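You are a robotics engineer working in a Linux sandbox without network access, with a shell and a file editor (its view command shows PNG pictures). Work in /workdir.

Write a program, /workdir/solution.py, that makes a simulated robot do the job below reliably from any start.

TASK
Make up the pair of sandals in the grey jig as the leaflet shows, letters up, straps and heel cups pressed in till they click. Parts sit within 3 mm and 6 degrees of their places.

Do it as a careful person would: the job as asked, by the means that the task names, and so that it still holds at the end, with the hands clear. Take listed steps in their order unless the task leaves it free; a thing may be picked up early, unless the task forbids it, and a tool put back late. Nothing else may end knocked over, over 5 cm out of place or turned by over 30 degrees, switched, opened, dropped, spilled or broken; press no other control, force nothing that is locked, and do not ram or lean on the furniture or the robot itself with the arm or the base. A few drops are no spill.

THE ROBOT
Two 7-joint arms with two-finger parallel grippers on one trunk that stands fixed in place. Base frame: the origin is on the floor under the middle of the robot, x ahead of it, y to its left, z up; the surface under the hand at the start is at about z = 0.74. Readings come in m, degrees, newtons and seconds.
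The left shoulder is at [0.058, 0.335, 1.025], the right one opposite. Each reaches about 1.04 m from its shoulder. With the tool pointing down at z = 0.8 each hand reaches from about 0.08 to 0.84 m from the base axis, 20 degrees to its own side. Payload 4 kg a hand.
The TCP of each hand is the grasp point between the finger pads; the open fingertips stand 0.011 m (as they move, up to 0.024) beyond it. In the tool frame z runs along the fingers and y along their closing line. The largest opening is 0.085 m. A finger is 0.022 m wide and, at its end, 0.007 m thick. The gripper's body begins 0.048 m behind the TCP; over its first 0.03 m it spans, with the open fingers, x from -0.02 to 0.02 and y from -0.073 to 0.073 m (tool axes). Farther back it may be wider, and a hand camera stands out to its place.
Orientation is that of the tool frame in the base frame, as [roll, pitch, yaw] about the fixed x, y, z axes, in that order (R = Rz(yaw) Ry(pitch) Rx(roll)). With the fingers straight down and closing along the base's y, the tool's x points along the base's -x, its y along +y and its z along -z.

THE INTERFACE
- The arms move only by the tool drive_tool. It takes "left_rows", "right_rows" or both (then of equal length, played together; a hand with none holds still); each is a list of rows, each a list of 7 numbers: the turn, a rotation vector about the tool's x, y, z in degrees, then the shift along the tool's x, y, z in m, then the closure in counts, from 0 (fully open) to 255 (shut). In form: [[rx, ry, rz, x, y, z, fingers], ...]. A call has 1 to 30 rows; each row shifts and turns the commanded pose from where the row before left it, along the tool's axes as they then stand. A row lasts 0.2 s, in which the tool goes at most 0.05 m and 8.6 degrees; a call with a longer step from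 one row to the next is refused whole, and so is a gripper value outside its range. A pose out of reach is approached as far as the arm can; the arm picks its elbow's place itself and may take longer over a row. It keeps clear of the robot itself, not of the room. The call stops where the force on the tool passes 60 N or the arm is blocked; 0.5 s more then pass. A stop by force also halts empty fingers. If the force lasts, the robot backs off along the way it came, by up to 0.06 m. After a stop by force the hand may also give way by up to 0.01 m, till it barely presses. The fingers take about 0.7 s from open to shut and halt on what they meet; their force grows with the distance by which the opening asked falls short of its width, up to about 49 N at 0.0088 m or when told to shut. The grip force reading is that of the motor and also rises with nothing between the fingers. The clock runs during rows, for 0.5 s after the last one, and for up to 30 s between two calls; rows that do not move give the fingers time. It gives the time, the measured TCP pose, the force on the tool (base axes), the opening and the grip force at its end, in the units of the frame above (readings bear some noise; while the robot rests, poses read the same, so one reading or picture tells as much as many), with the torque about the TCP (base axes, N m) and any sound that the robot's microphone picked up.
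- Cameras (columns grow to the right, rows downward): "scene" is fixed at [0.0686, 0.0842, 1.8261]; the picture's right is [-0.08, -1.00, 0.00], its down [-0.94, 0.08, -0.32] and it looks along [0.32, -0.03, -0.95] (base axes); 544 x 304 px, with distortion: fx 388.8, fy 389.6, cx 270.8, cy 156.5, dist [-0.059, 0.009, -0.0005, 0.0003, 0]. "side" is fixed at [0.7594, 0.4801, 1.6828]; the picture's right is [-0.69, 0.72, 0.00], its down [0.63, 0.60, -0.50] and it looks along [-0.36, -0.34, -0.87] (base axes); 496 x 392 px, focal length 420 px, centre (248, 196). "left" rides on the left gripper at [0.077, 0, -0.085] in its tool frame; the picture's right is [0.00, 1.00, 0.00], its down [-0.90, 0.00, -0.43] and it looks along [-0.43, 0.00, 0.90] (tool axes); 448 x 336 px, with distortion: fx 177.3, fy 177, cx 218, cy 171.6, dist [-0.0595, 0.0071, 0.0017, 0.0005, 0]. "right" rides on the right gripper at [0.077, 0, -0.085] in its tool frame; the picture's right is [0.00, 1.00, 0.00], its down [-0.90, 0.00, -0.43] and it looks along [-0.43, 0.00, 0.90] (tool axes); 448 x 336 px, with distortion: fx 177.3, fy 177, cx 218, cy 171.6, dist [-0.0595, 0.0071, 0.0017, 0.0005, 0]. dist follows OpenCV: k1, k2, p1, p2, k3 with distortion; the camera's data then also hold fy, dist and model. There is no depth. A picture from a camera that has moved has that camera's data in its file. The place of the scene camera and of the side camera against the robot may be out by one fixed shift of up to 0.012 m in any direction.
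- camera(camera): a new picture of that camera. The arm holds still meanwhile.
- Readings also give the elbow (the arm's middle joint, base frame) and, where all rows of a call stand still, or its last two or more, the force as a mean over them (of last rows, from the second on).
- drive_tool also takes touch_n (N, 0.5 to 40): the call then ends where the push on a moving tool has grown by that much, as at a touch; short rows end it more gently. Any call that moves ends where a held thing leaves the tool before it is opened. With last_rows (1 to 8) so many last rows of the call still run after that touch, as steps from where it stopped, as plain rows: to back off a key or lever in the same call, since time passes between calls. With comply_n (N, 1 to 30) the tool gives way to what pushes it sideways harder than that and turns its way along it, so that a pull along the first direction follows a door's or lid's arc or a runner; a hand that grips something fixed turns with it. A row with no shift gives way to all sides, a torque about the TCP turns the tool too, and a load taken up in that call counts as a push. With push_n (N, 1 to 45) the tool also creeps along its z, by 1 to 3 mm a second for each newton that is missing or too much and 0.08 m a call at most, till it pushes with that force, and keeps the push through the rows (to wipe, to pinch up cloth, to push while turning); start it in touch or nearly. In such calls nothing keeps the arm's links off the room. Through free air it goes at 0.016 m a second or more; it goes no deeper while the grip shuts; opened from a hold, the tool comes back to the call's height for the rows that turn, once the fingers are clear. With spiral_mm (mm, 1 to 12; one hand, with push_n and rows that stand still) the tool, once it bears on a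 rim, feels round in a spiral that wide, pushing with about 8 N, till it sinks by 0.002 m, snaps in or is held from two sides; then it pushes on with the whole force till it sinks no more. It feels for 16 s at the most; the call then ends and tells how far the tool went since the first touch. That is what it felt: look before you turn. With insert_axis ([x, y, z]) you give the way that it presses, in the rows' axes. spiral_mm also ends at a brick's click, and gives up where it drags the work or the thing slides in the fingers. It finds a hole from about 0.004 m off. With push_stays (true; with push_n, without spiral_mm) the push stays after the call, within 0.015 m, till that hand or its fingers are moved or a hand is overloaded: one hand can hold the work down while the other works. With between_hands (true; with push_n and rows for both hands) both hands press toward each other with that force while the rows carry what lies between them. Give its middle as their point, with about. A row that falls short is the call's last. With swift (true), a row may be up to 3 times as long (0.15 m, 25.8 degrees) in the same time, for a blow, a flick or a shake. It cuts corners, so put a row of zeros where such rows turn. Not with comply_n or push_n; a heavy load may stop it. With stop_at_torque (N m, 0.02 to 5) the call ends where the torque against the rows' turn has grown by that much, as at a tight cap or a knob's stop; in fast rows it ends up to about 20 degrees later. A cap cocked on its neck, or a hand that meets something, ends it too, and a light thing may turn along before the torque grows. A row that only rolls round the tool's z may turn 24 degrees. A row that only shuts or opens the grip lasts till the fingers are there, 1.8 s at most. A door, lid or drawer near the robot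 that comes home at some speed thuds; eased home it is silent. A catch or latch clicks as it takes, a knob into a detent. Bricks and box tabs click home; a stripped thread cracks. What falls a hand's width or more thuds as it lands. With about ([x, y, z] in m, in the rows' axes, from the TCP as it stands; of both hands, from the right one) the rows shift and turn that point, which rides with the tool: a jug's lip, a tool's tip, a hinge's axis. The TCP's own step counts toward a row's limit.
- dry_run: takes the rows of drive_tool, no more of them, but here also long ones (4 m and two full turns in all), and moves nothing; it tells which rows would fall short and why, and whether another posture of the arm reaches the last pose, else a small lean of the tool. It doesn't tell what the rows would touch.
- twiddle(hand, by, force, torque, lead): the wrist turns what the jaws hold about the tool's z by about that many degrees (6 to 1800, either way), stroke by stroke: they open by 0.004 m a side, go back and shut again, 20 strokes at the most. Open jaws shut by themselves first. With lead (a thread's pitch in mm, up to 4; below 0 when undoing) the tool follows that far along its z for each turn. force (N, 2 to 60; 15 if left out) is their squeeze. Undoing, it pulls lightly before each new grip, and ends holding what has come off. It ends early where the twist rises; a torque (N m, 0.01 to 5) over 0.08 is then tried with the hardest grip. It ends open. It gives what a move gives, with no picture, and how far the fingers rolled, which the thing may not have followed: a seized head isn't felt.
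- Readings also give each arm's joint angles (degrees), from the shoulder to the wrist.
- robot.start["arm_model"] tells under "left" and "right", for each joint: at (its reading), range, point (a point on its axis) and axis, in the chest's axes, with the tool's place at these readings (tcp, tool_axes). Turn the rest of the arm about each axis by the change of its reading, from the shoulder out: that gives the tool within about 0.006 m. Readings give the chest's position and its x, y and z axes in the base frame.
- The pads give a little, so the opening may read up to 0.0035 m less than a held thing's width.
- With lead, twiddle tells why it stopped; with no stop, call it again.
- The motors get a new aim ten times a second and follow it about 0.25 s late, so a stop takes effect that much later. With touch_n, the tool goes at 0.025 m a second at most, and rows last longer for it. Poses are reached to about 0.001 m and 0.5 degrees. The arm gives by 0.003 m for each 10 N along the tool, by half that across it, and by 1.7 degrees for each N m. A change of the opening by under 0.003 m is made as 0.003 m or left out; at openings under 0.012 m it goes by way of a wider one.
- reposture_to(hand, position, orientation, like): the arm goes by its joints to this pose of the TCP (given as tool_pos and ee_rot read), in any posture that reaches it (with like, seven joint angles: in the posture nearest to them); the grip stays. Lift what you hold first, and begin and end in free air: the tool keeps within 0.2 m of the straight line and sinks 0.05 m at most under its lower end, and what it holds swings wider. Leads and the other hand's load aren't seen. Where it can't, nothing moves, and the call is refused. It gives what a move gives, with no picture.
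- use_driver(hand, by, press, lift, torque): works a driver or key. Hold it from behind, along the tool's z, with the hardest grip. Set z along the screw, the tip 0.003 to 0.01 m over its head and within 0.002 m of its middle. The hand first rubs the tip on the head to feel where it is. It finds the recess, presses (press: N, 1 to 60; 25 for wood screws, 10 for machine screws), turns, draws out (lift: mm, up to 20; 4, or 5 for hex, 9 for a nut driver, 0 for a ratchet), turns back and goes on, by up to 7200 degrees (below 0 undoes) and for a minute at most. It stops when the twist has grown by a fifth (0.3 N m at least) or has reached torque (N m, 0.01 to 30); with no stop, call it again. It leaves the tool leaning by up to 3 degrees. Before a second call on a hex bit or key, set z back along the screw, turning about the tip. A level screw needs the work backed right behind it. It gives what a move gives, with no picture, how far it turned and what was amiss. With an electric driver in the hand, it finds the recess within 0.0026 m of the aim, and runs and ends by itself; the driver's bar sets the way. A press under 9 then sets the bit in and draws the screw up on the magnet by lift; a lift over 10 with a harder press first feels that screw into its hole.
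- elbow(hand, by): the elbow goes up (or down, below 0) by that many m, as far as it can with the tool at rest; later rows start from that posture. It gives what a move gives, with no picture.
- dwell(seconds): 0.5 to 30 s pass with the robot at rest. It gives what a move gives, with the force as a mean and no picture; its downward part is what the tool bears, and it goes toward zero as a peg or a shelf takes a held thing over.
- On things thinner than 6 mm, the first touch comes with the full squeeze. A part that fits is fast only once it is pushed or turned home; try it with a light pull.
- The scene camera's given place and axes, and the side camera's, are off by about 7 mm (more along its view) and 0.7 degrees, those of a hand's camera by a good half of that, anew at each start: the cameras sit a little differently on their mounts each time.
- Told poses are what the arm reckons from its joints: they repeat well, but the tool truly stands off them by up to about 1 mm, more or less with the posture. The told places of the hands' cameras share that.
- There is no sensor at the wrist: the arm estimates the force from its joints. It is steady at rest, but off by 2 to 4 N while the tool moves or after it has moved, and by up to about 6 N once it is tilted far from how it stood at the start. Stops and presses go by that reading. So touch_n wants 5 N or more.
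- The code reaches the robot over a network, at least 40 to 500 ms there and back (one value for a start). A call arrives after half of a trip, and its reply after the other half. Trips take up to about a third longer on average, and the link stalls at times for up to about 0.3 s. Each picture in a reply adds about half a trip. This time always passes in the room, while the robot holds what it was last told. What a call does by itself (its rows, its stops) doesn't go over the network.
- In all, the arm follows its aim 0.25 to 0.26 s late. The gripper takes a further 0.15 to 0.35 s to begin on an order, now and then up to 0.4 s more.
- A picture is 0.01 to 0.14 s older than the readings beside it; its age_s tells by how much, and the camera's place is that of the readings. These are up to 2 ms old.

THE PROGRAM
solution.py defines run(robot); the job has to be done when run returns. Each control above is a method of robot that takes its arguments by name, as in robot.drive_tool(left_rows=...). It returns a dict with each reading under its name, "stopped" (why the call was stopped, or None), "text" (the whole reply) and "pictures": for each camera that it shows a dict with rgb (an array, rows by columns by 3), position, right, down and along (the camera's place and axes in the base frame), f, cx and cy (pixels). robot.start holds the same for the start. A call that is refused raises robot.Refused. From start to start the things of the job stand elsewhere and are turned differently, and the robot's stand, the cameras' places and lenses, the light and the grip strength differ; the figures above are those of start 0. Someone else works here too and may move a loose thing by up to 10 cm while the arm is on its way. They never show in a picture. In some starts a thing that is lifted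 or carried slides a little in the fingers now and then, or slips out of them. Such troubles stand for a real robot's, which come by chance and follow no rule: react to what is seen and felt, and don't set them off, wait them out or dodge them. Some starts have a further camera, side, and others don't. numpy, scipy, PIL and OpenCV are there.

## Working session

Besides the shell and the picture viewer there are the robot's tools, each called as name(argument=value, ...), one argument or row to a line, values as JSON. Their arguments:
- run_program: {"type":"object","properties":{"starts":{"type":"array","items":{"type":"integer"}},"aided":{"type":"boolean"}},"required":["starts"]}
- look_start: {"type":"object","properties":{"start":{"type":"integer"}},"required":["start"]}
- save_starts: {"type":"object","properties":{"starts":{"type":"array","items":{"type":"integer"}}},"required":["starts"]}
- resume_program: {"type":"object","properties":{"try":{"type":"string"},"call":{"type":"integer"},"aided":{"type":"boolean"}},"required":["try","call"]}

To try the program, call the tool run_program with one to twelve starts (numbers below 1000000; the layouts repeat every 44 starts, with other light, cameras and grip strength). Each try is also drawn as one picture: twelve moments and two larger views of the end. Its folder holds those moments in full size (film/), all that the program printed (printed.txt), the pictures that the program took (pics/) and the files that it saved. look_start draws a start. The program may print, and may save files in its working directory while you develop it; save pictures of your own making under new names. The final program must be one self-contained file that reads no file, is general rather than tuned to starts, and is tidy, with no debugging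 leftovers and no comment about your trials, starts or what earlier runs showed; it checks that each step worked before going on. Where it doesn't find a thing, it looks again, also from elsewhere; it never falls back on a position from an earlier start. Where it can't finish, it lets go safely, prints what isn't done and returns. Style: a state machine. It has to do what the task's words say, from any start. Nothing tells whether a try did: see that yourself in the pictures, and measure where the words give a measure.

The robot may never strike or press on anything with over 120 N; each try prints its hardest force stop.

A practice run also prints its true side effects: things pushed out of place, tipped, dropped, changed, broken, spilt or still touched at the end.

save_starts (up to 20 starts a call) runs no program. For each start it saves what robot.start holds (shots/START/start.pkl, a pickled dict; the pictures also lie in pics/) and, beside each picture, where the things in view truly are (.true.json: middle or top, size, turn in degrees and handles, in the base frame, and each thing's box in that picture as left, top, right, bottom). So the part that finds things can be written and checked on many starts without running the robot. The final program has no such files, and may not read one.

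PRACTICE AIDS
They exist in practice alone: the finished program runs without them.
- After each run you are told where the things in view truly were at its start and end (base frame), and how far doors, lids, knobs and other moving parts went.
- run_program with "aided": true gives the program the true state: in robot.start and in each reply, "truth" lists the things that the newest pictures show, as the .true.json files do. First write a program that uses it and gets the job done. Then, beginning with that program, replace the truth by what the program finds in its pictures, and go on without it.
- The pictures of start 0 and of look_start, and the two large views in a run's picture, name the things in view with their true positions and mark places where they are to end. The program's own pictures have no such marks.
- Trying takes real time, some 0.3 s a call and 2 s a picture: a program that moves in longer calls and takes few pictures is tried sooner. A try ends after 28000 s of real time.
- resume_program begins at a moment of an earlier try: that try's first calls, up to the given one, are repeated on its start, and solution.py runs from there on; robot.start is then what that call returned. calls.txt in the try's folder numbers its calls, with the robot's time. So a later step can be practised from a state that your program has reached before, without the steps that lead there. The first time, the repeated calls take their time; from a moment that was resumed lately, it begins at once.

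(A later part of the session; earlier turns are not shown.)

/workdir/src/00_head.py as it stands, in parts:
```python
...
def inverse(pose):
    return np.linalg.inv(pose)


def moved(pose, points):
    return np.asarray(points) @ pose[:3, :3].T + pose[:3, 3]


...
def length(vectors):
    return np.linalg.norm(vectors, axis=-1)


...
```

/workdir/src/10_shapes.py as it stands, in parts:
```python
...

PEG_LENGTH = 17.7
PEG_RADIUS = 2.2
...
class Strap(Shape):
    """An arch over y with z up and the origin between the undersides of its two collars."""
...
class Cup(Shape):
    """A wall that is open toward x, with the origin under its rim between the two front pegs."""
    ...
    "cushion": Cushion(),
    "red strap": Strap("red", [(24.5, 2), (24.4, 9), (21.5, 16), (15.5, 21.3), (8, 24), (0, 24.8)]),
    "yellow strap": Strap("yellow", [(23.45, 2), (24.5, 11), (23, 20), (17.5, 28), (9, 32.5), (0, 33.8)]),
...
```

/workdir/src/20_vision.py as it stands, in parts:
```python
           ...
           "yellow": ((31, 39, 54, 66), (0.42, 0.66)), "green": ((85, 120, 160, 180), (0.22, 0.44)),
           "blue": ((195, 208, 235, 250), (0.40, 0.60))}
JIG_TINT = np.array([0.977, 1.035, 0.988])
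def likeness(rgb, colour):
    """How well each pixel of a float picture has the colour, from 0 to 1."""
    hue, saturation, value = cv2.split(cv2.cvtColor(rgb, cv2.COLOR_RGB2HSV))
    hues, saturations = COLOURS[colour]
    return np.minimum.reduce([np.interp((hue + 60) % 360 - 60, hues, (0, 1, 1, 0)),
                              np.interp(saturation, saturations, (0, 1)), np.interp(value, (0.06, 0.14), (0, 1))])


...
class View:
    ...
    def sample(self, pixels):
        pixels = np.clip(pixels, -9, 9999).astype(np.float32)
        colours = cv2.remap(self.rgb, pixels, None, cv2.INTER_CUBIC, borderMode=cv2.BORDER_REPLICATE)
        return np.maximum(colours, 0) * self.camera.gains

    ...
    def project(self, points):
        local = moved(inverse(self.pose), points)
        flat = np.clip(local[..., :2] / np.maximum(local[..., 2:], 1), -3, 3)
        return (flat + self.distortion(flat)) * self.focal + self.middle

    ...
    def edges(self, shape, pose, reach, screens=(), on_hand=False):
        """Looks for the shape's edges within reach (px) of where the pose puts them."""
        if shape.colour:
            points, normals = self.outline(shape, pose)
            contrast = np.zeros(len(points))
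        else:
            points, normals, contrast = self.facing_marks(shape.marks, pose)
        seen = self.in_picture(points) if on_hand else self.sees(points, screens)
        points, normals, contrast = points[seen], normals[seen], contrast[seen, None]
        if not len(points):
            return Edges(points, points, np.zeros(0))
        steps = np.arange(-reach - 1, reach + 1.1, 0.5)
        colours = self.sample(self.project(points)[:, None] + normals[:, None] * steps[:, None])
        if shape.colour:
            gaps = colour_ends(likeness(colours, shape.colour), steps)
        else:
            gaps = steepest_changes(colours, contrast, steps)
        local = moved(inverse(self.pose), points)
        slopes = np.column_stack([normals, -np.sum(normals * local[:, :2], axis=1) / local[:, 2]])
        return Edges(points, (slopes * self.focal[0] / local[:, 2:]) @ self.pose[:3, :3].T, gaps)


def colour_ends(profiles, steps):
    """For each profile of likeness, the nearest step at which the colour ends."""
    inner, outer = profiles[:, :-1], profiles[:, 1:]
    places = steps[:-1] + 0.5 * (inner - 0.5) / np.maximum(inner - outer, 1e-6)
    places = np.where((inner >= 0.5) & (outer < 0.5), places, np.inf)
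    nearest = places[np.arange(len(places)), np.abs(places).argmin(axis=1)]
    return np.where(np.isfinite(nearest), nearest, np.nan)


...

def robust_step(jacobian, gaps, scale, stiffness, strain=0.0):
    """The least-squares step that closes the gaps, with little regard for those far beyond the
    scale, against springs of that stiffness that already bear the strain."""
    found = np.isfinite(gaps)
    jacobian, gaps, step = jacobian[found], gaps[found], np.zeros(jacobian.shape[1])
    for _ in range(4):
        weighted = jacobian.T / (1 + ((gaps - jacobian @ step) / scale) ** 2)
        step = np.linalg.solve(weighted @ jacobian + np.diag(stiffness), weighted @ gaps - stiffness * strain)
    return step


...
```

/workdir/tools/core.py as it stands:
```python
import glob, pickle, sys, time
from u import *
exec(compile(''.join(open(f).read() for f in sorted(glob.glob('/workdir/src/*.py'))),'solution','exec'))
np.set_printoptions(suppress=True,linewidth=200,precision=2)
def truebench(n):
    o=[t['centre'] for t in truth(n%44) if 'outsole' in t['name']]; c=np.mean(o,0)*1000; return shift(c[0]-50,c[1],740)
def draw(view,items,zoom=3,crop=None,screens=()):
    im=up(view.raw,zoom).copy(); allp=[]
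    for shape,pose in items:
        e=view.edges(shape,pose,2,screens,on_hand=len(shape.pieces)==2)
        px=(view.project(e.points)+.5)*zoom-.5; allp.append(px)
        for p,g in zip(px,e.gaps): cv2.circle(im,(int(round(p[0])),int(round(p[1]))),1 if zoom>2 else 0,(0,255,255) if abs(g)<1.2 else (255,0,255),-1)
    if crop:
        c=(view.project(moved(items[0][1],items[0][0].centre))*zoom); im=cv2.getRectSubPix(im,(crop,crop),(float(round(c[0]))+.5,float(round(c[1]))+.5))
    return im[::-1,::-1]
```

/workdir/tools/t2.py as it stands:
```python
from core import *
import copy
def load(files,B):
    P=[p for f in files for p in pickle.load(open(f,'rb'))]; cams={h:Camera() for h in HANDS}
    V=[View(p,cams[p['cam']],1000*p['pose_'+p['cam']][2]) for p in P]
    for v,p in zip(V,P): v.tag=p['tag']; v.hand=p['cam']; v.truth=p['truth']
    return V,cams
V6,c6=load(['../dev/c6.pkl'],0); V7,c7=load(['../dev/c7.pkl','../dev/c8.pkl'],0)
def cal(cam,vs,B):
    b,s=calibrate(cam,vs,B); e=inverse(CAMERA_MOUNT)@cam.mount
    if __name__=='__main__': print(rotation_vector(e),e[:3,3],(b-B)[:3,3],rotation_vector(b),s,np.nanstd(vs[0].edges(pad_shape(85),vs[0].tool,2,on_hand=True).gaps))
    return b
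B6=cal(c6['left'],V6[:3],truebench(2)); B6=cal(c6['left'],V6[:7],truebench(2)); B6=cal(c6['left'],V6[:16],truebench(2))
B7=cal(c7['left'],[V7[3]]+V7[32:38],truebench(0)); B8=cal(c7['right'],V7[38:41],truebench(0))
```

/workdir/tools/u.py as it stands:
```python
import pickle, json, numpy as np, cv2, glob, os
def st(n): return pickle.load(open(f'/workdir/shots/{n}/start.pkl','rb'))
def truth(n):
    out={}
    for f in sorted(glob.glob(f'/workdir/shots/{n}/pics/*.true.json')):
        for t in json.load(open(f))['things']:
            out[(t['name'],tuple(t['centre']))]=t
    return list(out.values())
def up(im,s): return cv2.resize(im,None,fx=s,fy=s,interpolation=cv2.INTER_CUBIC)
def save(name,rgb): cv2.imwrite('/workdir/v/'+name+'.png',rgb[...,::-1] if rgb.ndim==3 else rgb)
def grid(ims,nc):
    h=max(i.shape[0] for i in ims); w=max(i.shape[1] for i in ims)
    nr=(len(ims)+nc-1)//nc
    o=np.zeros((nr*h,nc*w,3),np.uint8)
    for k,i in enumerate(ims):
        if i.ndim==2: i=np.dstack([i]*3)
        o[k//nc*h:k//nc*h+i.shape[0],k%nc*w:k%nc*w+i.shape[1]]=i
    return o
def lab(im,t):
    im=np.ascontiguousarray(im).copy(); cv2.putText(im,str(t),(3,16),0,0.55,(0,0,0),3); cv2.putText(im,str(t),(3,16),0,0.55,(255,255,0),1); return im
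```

View /workdir/v/a.png

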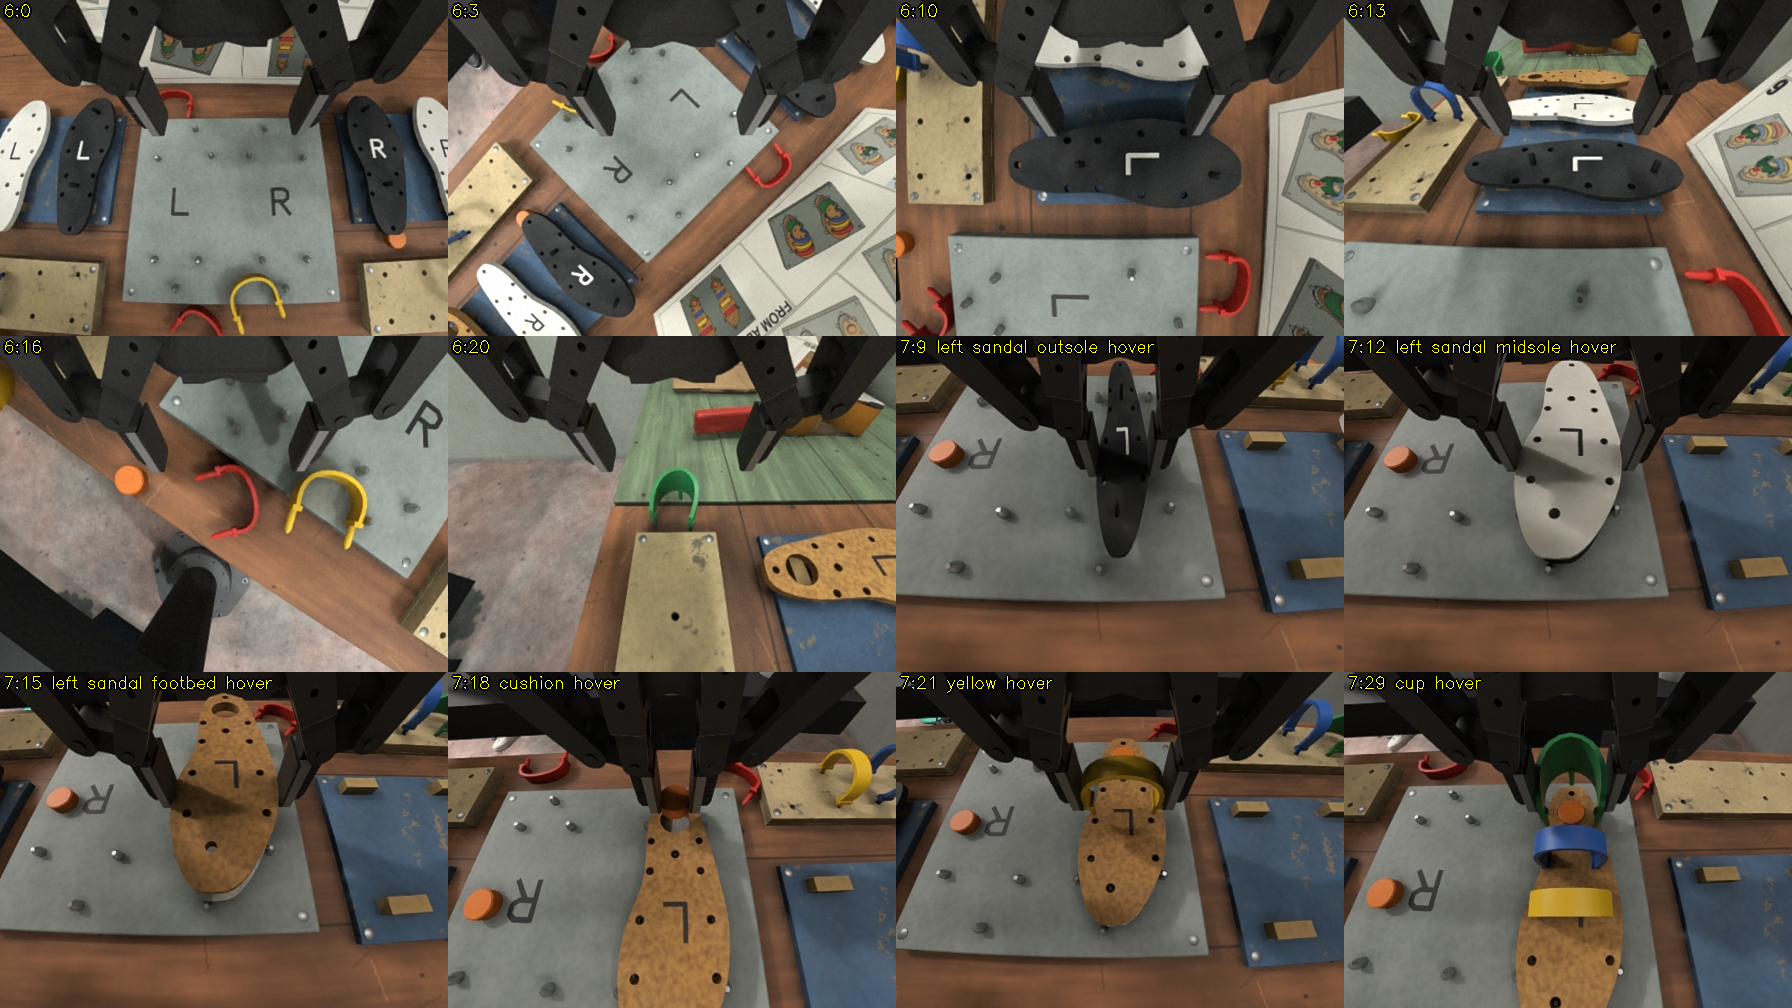

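```bash
cd /workdir; python3 - <<'EOF'
s=open('src/20_vision.py').read()
a=s.index('        steps = np.arange(-reach - 1'); b=s.index('        local = moved(inverse(self.pose), points)\n        slopes')
s=s[:a]+'''        steps = np.arange(-reach - 1.5, reach + 1.6, 0.5)
        colours = self.sample(self.project(points)[:, None] + normals[:, None] * steps[:, None])
        change = np.gradient(colours, axis=1) / (colours.mean(axis=(1, 2), keepdims=True) + 0.08)
        brightness = change.mean(axis=2)
        tint = length(change - brightness[..., None])
        strength = np.where(contrast == 0, np.hypot(brightness, tint), contrast * brightness)
        merit = np.sqrt(np.abs(strength[:, 3:-3]))
        if shape.colour:
            like = likeness(colours, shape.colour)
            merit *= np.maximum(like[:, :-6], like[:, 1:-5]) - np.minimum(like[:, 5:-1], like[:, 6:]) > 0.35
        gaps = best_peaks(strength[:, 2:-2], merit, steps[3:-3])
'''+s[b:]
a=s.index('def colour_ends'); b=s.index('def robust_step')
s=s[:a]+'''def best_peaks(strength, merit, steps):
    """For each profile of edge strength, the step of the nearby peak with most merit."""
    before, here, after = strength[:, :-2], strength[:, 1:-1], strength[:, 2:]
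    merit = merit * (here >= before) * (here > after) * (here > 0.015) * np.exp(-(steps / (steps[-1] + 1)) ** 2)
    best = np.arange(len(merit)), merit.argmax(axis=1)
    bend = np.minimum(before[best] - 2 * here[best] + after[best], -1e-9)
    return np.where(merit[best] > 0, steps[best[1]] + 0.25 * (before[best] - after[best]) / bend, np.nan)


'''+s[b:]
s=s.replace('"blue": ((195, 208, 235, 250), (0.40, 0.60))','"blue": ((195, 208, 235, 250), (0.34, 0.56))')
open('src/20_vision.py','w').write(s)
EOF
cd tools; python3 t2.py; python3 t3.py
```

```text
[0.51 0.43 0.4 ] [-1.99  1.85 -2.77] [-1.02  0.68 -1.46] [ 0.    0.   -0.13] 0.878391959798995 0.18737778771381045
[0.5  0.43 0.38] [-2.02  1.84 -2.78] [-0.93  0.64 -1.35] [-0.    0.   -0.11] 0.8717361429225836 0.19109918505968002
[0.5  0.5  0.24] [-2.29  1.86 -2.72] [-0.91  0.34 -0.89] [0.   0.   0.05] 0.8316441441441441 0.19851798750798672
[-0.02 -0.07  0.42] [-1.73 -1.63  3.79] [1.26 1.54 1.56] [ 0.   -0.   -0.04] 0.742134484885873 0.12003200835185235
[-0.01 -0.5   0.12] [-1.74  2.53  3.48] [0.75 0.45 0.13] [ 0.    0.   -0.02] 0.8995726495726496 0.13453236807396907
[[24.5, 2.0], [25.2, 8.9], [22.8, 15.8], [16.4, 20.6], [9.4, 22.8], [0.0, 23.7]] swell 0.07 sd 0.45 found 0.83 size [14.   56.   42.93] [1, 2, 4, 5]
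[[23.4, 2.0], [24.1, 13.9], [22.0, 21.0], [17.4, 27.1], [8.9, 31.6], [0.0, 32.8]] swell 0.07 sd 0.5 found 0.86 size [14.   53.9  51.99] [4, 4]
[[18.5, 2.0], [21.7, 18.4], [21.2, 27.1], [17.5, 35.1], [9.5, 40.2], [0.0, 41.8]] swell -0.09 sd 0.53 found 0.73 size [14.  46.6 61. ] [8, 10]
[array([-111.55,  278.74,   23.2 ]), array([-112.4 , -281.4 ,   22.15])]
[[[19.7, 1.2, 0.0], [20.5, -8.0, 0.0], [20.0, -20.0, 0.0], [15.7, -31.0, 0.0], [8.0, -38.3, 0.0], [0.0, -40.7, 0.0]], [[19.0, 3.2, 14.4], [20.3, -8.0, 20.0], [19.8, -21.0, 24.4], [15.1, -33.0, 27.4], [9.0, -38.7, 28.4], [0.0, -42.1, 28.7]]] swell 0.31 sd 0.54 found 0.87 size [47.5  44.5  46.46] [7, 5, 2]
[(array([-115.55,  448.36,   17.78]), array([   1.16,    0.87, -102.66])), (array([-112.29, -365.97,   21.34]), array([  1.13,   1.77, -90.09])), (array([-114.05,  323.57,   18.37]), array([  1.53,   2.34, -90.45]))]
```

View /workdir/v/a.png

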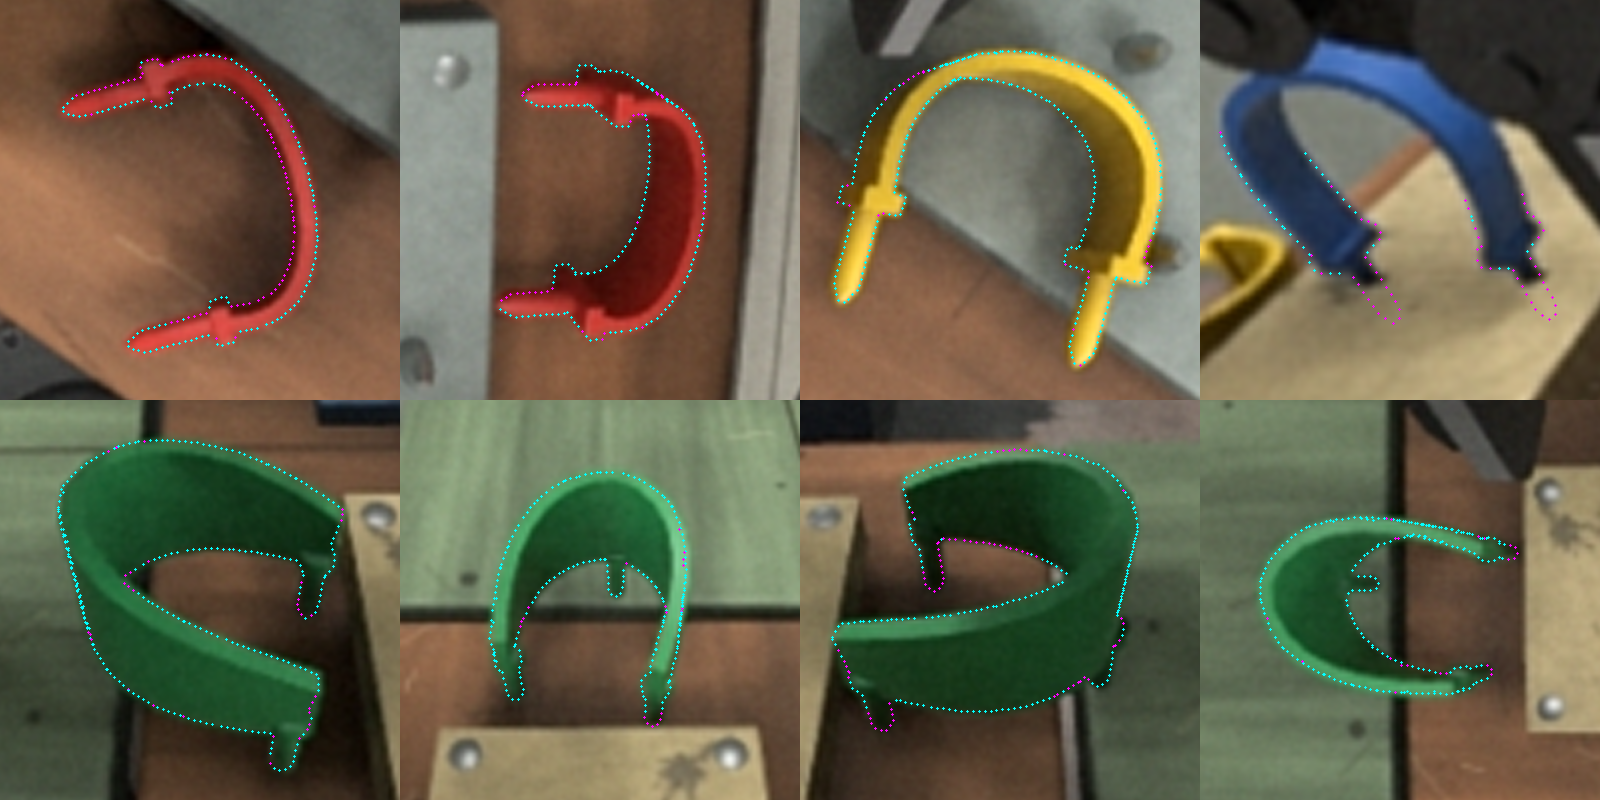

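```bash
cd /workdir; python3 - <<'EOF'
s=open('src/10_shapes.py').read()
a=s.index('    "red strap": Strap'); b=s.index('}\nLAYERS')
s=s[:a]+'''    "red strap": Strap("red", [(24.5, 2), (25.1, 9), (22.6, 15.9), (16.4, 20.9), (8.6, 23.3), (0, 24.1)]),
    "yellow strap": Strap("yellow", [(23.45, 2), (24.2, 12.5), (22.2, 21), (17.2, 27.6), (8.9, 32), (0, 33.2)]),
    "blue strap": Strap("blue", [(18.5, 2), (21.4, 16), (21.2, 27.3), (17.5, 35.4), (9.5, 40.6), (0, 42.2)]),
    "heel cup": Cup([(19.3, 2.5, 0), (20.5, -8, 0), (20, -20, 0), (15.7, -31, 0), (8, -38.6, 0), (0, -41, 0)],
                    [(19, 3.2, 14.6), (20.4, -8, 20.2), (19.8, -21, 24.8), (15.1, -33, 27.9), (8.5, -39.4, 29),
                     (0, -42.2, 29.4)]),
'''+s[b:]
s=s.replace('PEG_LENGTH = 17.7','PEG_LENGTH = 18.0')
open('src/10_shapes.py','w').write(s)
EOF
cd tools; python3 - <<'EOF'
from core import *
d=st(0); print(d.keys()); 
for h in HANDS:
    m=d['arm_model'][h]; print(m)
for n in range(0,44,4):
    d=st(n); print(n,d['left_tool_pos'],d['left_ee_rot'],d['left_joint angles'],d['right_tool_pos'],d['right_joint angles'],d['chest position'])
for f in ('c6','c8'):
  for p in pickle.load(open(f'../dev/{f}.pkl','rb')):
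    q=p['pose_'+p['cam']]; print(p['cam'][0],q[0],q[1],q[3])
EOF
```

```text
dict_keys(['stopped', 'text', 'time', 'left_tool_pos', 'left_ee_rot', 'left_contact_force', 'left_torque', 'left_width', 'left_grasp_force', 'left_joint angles', 'left_elbow', 'right_tool_pos', 'right_ee_rot', 'right_contact_force', 'right_torque', 'right_width', 'right_grasp_force', 'right_joint angles', 'right_elbow', 'chest position', 'chest axes', 'pictures', 'arm_model'])
{'at': [-18.04, 23.16, -41.04, 89.59, 15.65, 73.04, 154.72], 'range': [[-175.0, 175.0], [-126.0, 126.0], [-175.0, 175.0], [2.0, 145.0], [-175.0, 175.0], [-117.0, 117.0], [-175.0, 175.0]], 'point': [[0.06, 0.33, -0.1284], [0.0583, 0.3351, 0.0], [0.135, 0.3668, 0.1934], [0.2115, 0.3866, 0.3885], [0.3897, 0.2957, 0.3297], [0.4813, 0.2522, 0.2989], [0.4815, 0.252, 0.1315]], 'axis': [[0.0, 0.0, -1.0], [-0.3096, 0.9509, 0.0], [0.374, 0.1218, 0.9194], [0.3404, 0.9041, -0.2582], [0.8653, -0.4087, -0.2901], [0.427, 0.9042, -0.0001], [0.0014, -0.0008, -1.0]], 'slides': [False, False, False, False, False, False, False], 'tcp': [0.4817, 0.2519, -0.0106], 'tool_axes': [[-1.0, -0.0001, -0.0014], [-0.0001, 1.0, -0.0008], [0.0014, -0.0008, -1.0]]}
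{'at': [-9.4, 30.02, -46.54, 76.27, 21.47, 82.57, 144.08], 'range': [[-175.0, 175.0], [-126.0, 126.0], [-175.0, 175.0], [2.0, 145.0], [-175.0, 175.0], [-117.0, 117.0], [-175.0, 175.0]], 'point': [[0.06, -0.33, -0.1284], [0.0591, -0.3353, 0.0], [0.1619, -0.3588, 0.1821], [0.2626, -0.371, 0.3666], [0.4267, -0.2448, 0.3421], [0.5117, -0.183, 0.3284], [0.5116, -0.1828, 0.161]], 'axis': [[0.0, 0.0, 1.0], [0.1634, 0.9866, 0.0], [-0.4936, 0.0817, -0.8658], [-0.5077, 0.7813, 0.3632], [-0.8031, -0.5817, 0.1288], [-0.5866, 0.8099, 0.0002], [-0.0003, -0.0004, 1.0]], 'slides': [False, False, False, False, False, False, False], 'tcp': [0.5117, -0.1827, 0.0189], 'tool_axes': [[-1.0, 0.0, -0.0003], [0.0, 1.0, 0.0004], [0.0003, 0.0004, -1.0]]}
0 [0.4817, 0.2518, 1.0143] [-180.0, 0.1, -180.0] [-18.0, 23.2, -41.0, 89.6, 15.6, 73.0, 154.7] [0.5116, -0.1828, 1.0436] [-9.4, 30.0, -46.5, 76.3, 21.5, 82.6, 144.1] [-0.0, 0.0, 1.0248]
4 [0.5042, 0.202, 0.9842] [-180.0, 0.0, -179.9] [-16.1, 33.3, -52.7, 86.5, 27.1, 73.6, 140.2] [0.4854, -0.2442, 1.0484] [-26.4, 28.0, -59.8, 83.7, 24.2, 81.9, 146.2] [-0.0001, 0.0001, 1.0248]
8 [0.5036, 0.2048, 0.9863] [180.0, 0.1, -179.9] [-22.9, 40.9, -70.2, 86.4, 38.8, 79.9, 130.4] [0.4827, -0.25, 1.0577] [-28.8, 28.5, -63.4, 82.9, 25.4, 84.0, 145.6] [-0.0, -0.0002, 1.0249]
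12 [0.4891, 0.2368, 1.0051] [-179.9, -0.2, -179.9] [-11.4, 23.8, -34.4, 88.7, 13.7, 71.9, 154.9] [0.4859, -0.2443, 1.0634] [-28.6, 30.4, -66.8, 81.3, 27.9, 86.1, 143.0] [-0.0002, -0.0001, 1.0248]
16 [0.4964, 0.2213, 1.0471] [180.0, 0.0, -180.0] [-16.7, 26.8, -48.6, 80.9, 20.0, 81.1, 148.1] [0.4296, -0.1663, 1.0582] [-9.1, 18.4, -44.9, 87.9, 13.1, 79.1, 143.0] [-0.0001, -0.0, 1.0248]
20 [0.5116, 0.1826, 1.0278] [180.0, 0.0, -180.0] [-3.8, 27.8, -35.2, 78.7, 16.0, 78.4, 148.5] [0.479, -0.2568, 1.0118] [-26.3, 26.8, -54.4, 90.2, 22.4, 74.6, 148.8] [0.0001, 0.0001, 1.0249]
24 [0.4588, 0.292, 1.0415] [-180.0, 0.1, -179.9] [-39.5, 26.1, -67.0, 90.6, 24.3, 79.5, 150.1] [0.5132, -0.1794, 1.0345] [-10.1, 31.3, -48.7, 77.2, 23.2, 81.6, 142.4] [0.0, 0.0001, 1.025]
28 [0.43, 0.1636, 1.0853] [180.0, 0.0, -179.9] [-0.1, 15.6, -32.5, 83.6, 8.4, 83.2, 147.5] [0.4102, -0.2076, 1.0897] [-32.9, 20.8, -73.0, 88.2, 20.0, 85.7, 139.5] [-0.0, -0.0001, 1.0247]
32 [0.495, 0.385, 1.0294] [-180.0, 0.0, 180.0] [29.7, 24.4, 55.4, 88.2, -20.4, 78.1, -152.5] [0.4564, -0.057, 1.0135] [25.7, 25.9, -13.6, 79.9, 6.1, 74.9, 140.4] [-0.0001, -0.0002, 1.0247]
36 [0.4867, 0.2417, 0.9928] [180.0, 0.0, -180.0] [-10.4, 23.3, -31.5, 91.1, 12.8, 69.2, 156.4] [0.4298, -0.1623, 1.0536] [-7.6, 18.6, -43.6, 88.2, 13.0, 78.4, 142.8] [0.0002, 0.0, 1.0248]
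40 [0.5105, 0.1859, 0.9976] [-179.9, 0.0, -179.9] [-8.8, 30.8, -43.1, 82.9, 21.2, 74.6, 144.1] [0.486, -0.2438, 1.0382] [-27.4, 29.6, -62.3, 85.0, 26.4, 81.0, 144.2] [0.0002, 0.0001, 1.0248]
l [0.5835, 0.0605, 0.8749] [179.9, -10.4, -179.9] [7.8, 62.1, -50.5, 52.5, 36.3, 88.1, 134.5]
l [0.5839, 0.0595, 0.875] [180.0, -10.6, -135.0] [3.4, 57.0, -45.8, 62.1, 27.6, 75.2, 93.5]
l [0.5851, 0.0577, 0.8749] [-179.9, -10.9, -90.3] [4.2, 48.9, -35.7, 74.0, 19.5, 58.9, 52.5]
l [0.5615, 0.0827, 0.8704] [179.9, -25.6, -45.0] [4.3, 34.5, -23.5, 105.0, 9.0, 19.2, 15.8]
l [0.5523, 0.0595, 0.8707] [180.0, -25.5, 0.1] [52.7, 34.5, 23.5, 103.3, 3.5, 23.4, -38.6]
l [0.5847, 0.0577, 0.8747] [-179.9, -10.4, -89.9] [7.9, 47.1, -28.1, 74.1, 13.0, 58.0, 56.4]
l [0.5837, 0.0604, 0.8746] [-179.9, -10.2, 150.1] [11.5, 61.8, -47.2, 50.9, 38.0, 90.2, 163.4]
l [0.6179, 0.2494, 0.7903] [179.9, -25.6, 179.9] [-3.3, 75.4, -41.7, 36.0, 32.6, 101.4, 159.9]
l [0.6182, 0.351, 0.7906] [-180.0, -25.5, 179.8] [-12.3, 74.6, -41.5, 38.2, 35.7, 101.2, 167.6]
l [0.6183, 0.4533, 0.7902] [180.0, -25.5, 179.8] [-21.8, 80.5, -61.4, 32.5, 57.8, 108.8, 173.3]
l [0.5854, 0.2817, 0.7906] [179.9, -25.5, -90.2] [-39.6, 66.9, -61.4, 86.3, 36.3, 53.5, 69.1]
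l [0.5858, 0.3839, 0.79] [179.9, -25.5, -90.2] [-48.5, 69.6, -63.0, 80.2, 36.5, 61.9, 79.8]
l [0.5859, 0.4861, 0.7903] [179.9, -25.5, -90.2] [-54.2, 72.9, -64.0, 69.2, 37.0, 72.1, 91.1]
l [0.5857, 0.2441, 0.8167] [-179.8, 19.4, -90.0] [-2.2, 56.2, -42.9, 79.7, 54.1, 75.0, 36.4]
l [0.4562, 0.2798, 0.8444] [-179.8, -25.3, 179.9] [-28.1, 67.7, -73.6, 85.0, 46.2, 93.1, 130.9]
l [0.4567, 0.4187, 0.8446] [-179.8, -25.3, 179.9] [-42.5, 67.8, -73.1, 83.7, 50.9, 97.8, 145.7]
l [0.4161, 0.1146, 0.777] [-179.7, -25.5, -145.1] [-18.1, 67.6, -64.5, 97.2, 39.9, 60.2, 89.8]
l [0.3499, 0.3746, 0.8069] [-179.8, -25.5, -90.4] [-72.9, 53.1, -63.4, 124.8, 34.9, 40.1, 79.1]
l [0.4364, 0.527, 0.8007] [180.0, 14.7, 179.7] [-78.3, 61.2, -75.3, 121.0, 81.0, 52.2, 140.3]
l [0.4096, 0.5128, 0.8393] [-179.8, 14.5, -135.2] [-70.0, 44.9, -69.7, 125.7, 75.3, 51.1, 88.1]
l [0.4239, 0.5071, 0.839] [-179.9, 14.3, -90.0] [-54.1, 42.8, -58.0, 115.8, 63.1, 58.4, 49.8]
l [0.4376, 0.5129, 0.8391] [-179.9, 14.6, -45.2] [-46.8, 45.2, -48.7, 101.9, 48.7, 66.2, 21.4]
l [0.4115, 0.527, 0.8006] [180.0, 14.5, -0.4] [-48.9, 47.9, -39.0, 99.3, 37.0, 61.8, -7.0]
l [0.4859, 0.2883, 0.8325] [179.9, 0.0, 0.0] [4.7, 32.2, -0.9, 107.4, 0.6, 40.4, -6.0]
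l [0.4853, 0.4201, 0.831] [-179.8, -0.1, 0.0] [-12.7, 32.9, -1.1, 106.2, 1.2, 40.7, 10.9]
l [0.4066, 0.3597, 0.8599] [-180.0, 0.1, -0.1] [-6.4, 21.6, -1.7, 120.2, 1.0, 38.4, 4.2]
l [0.5449, 0.3595, 0.8613] [179.9, -0.1, -0.1] [-4.4, 35.0, -1.1, 94.1, 0.7, 50.7, 3.1]
l [0.5357, 0.3587, 0.8411] [-180.0, 0.3, -90.2] [-19.2, 38.8, -24.7, 96.4, 20.6, 49.3, 75.9]
l [0.437, 0.3902, 1.0403] [-179.9, -0.1, -89.9] [-34.4, 13.3, -31.3, 94.5, 7.1, 74.1, 91.7]
r [0.3345, -0.0397, 0.8795] [-179.7, -0.1, 89.9] [0.8, 64.2, -92.5, 108.0, 64.4, 84.3, -18.1]
r [0.3153, -0.0715, 0.8408] [179.8, -0.4, 1.1] [-0.3, 51.5, -75.3, 117.5, 59.1, 62.7, -103.3]
r [0.3143, 0.0002, 0.84] [179.6, 0.2, 1.2] [10.8, 54.7, -72.3, 107.1, 58.1, 66.3, -104.0]
r [0.3358, -0.0395, 0.7832] [179.8, 32.0, -5.1] [-2.2, 76.8, -73.4, 89.7, 43.3, 77.2, -80.3]
r [0.3364, -0.039, 0.7643] [179.8, 31.9, -5.1] [-1.8, 78.2, -71.8, 89.7, 44.4, 75.6, -79.7]
r [0.3368, -0.039, 0.8846] [-180.0, 32.2, -5.1] [-3.1, 68.6, -79.9, 86.3, 35.6, 85.9, -81.3]
r [0.3371, -0.0396, 0.9137] [-179.9, -0.1, 0.8] [0.0, 48.5, -81.0, 105.1, 50.7, 73.4, -95.0]
r [0.3364, -0.0389, 0.9144] [-179.8, -58.2, 0.1] [51.9, 43.4, -49.7, 134.4, 88.2, 90.3, -167.1]
r [0.3726, -0.1046, 0.7927] [179.7, -58.2, -89.8] [57.2, 65.3, 0.1, 75.7, 27.3, 92.3, -159.9]
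r [0.3728, -0.104, 0.8176] [179.4, -58.0, -89.8] [57.3, 62.7, 0.5, 76.0, 26.9, 94.1, -158.5]
r [0.3639, -0.1912, 0.8501] [179.9, 0.1, 0.9] [-3.0, 26.2, -36.1, 122.4, 24.7, 38.6, -49.1]
r [0.3466, -0.36, 0.8517] [179.7, 0.0, 1.1] [-36.2, 21.5, -38.1, 130.2, 23.8, 34.9, -18.7]
r [0.3241, -0.28, 0.8503] [-179.9, -0.1, 1.1] [-20.5, 19.5, -38.0, 133.5, 22.3, 32.7, -33.8]
r [0.4843, -0.2909, 0.8202] [179.9, 0.2, 1.1] [-16.3, 38.0, -31.8, 107.3, 28.6, 43.0, -30.5]
r [0.5142, -0.2323, 0.8198] [179.9, 0.2, 1.0] [-8.4, 41.7, -32.0, 99.6, 28.7, 47.4, -36.1]
r [0.4857, -0.161, 0.8203] [-179.9, -0.3, 1.0] [1.6, 40.4, -30.7, 101.5, 27.8, 45.4, -45.1]
r [0.4648, 0.0008, 0.8602] [180.0, 0.1, 1.0] [21.2, 43.5, -31.2, 85.0, 24.6, 58.5, -57.5]
r [0.5348, -0.1906, 0.8405] [179.8, -0.3, 90.4] [-14.1, 50.4, -53.9, 92.3, 45.2, 61.0, 37.6]
r [0.5338, -0.2403, 0.8399] [-179.8, 0.2, 159.6] [-25.3, 57.8, -68.7, 94.6, 57.6, 69.8, 102.6]
r [0.4858, -0.2408, 1.0413] [-180.0, -0.1, 160.0] [-31.8, 40.9, -83.0, 84.1, 40.4, 89.9, 110.9]
```

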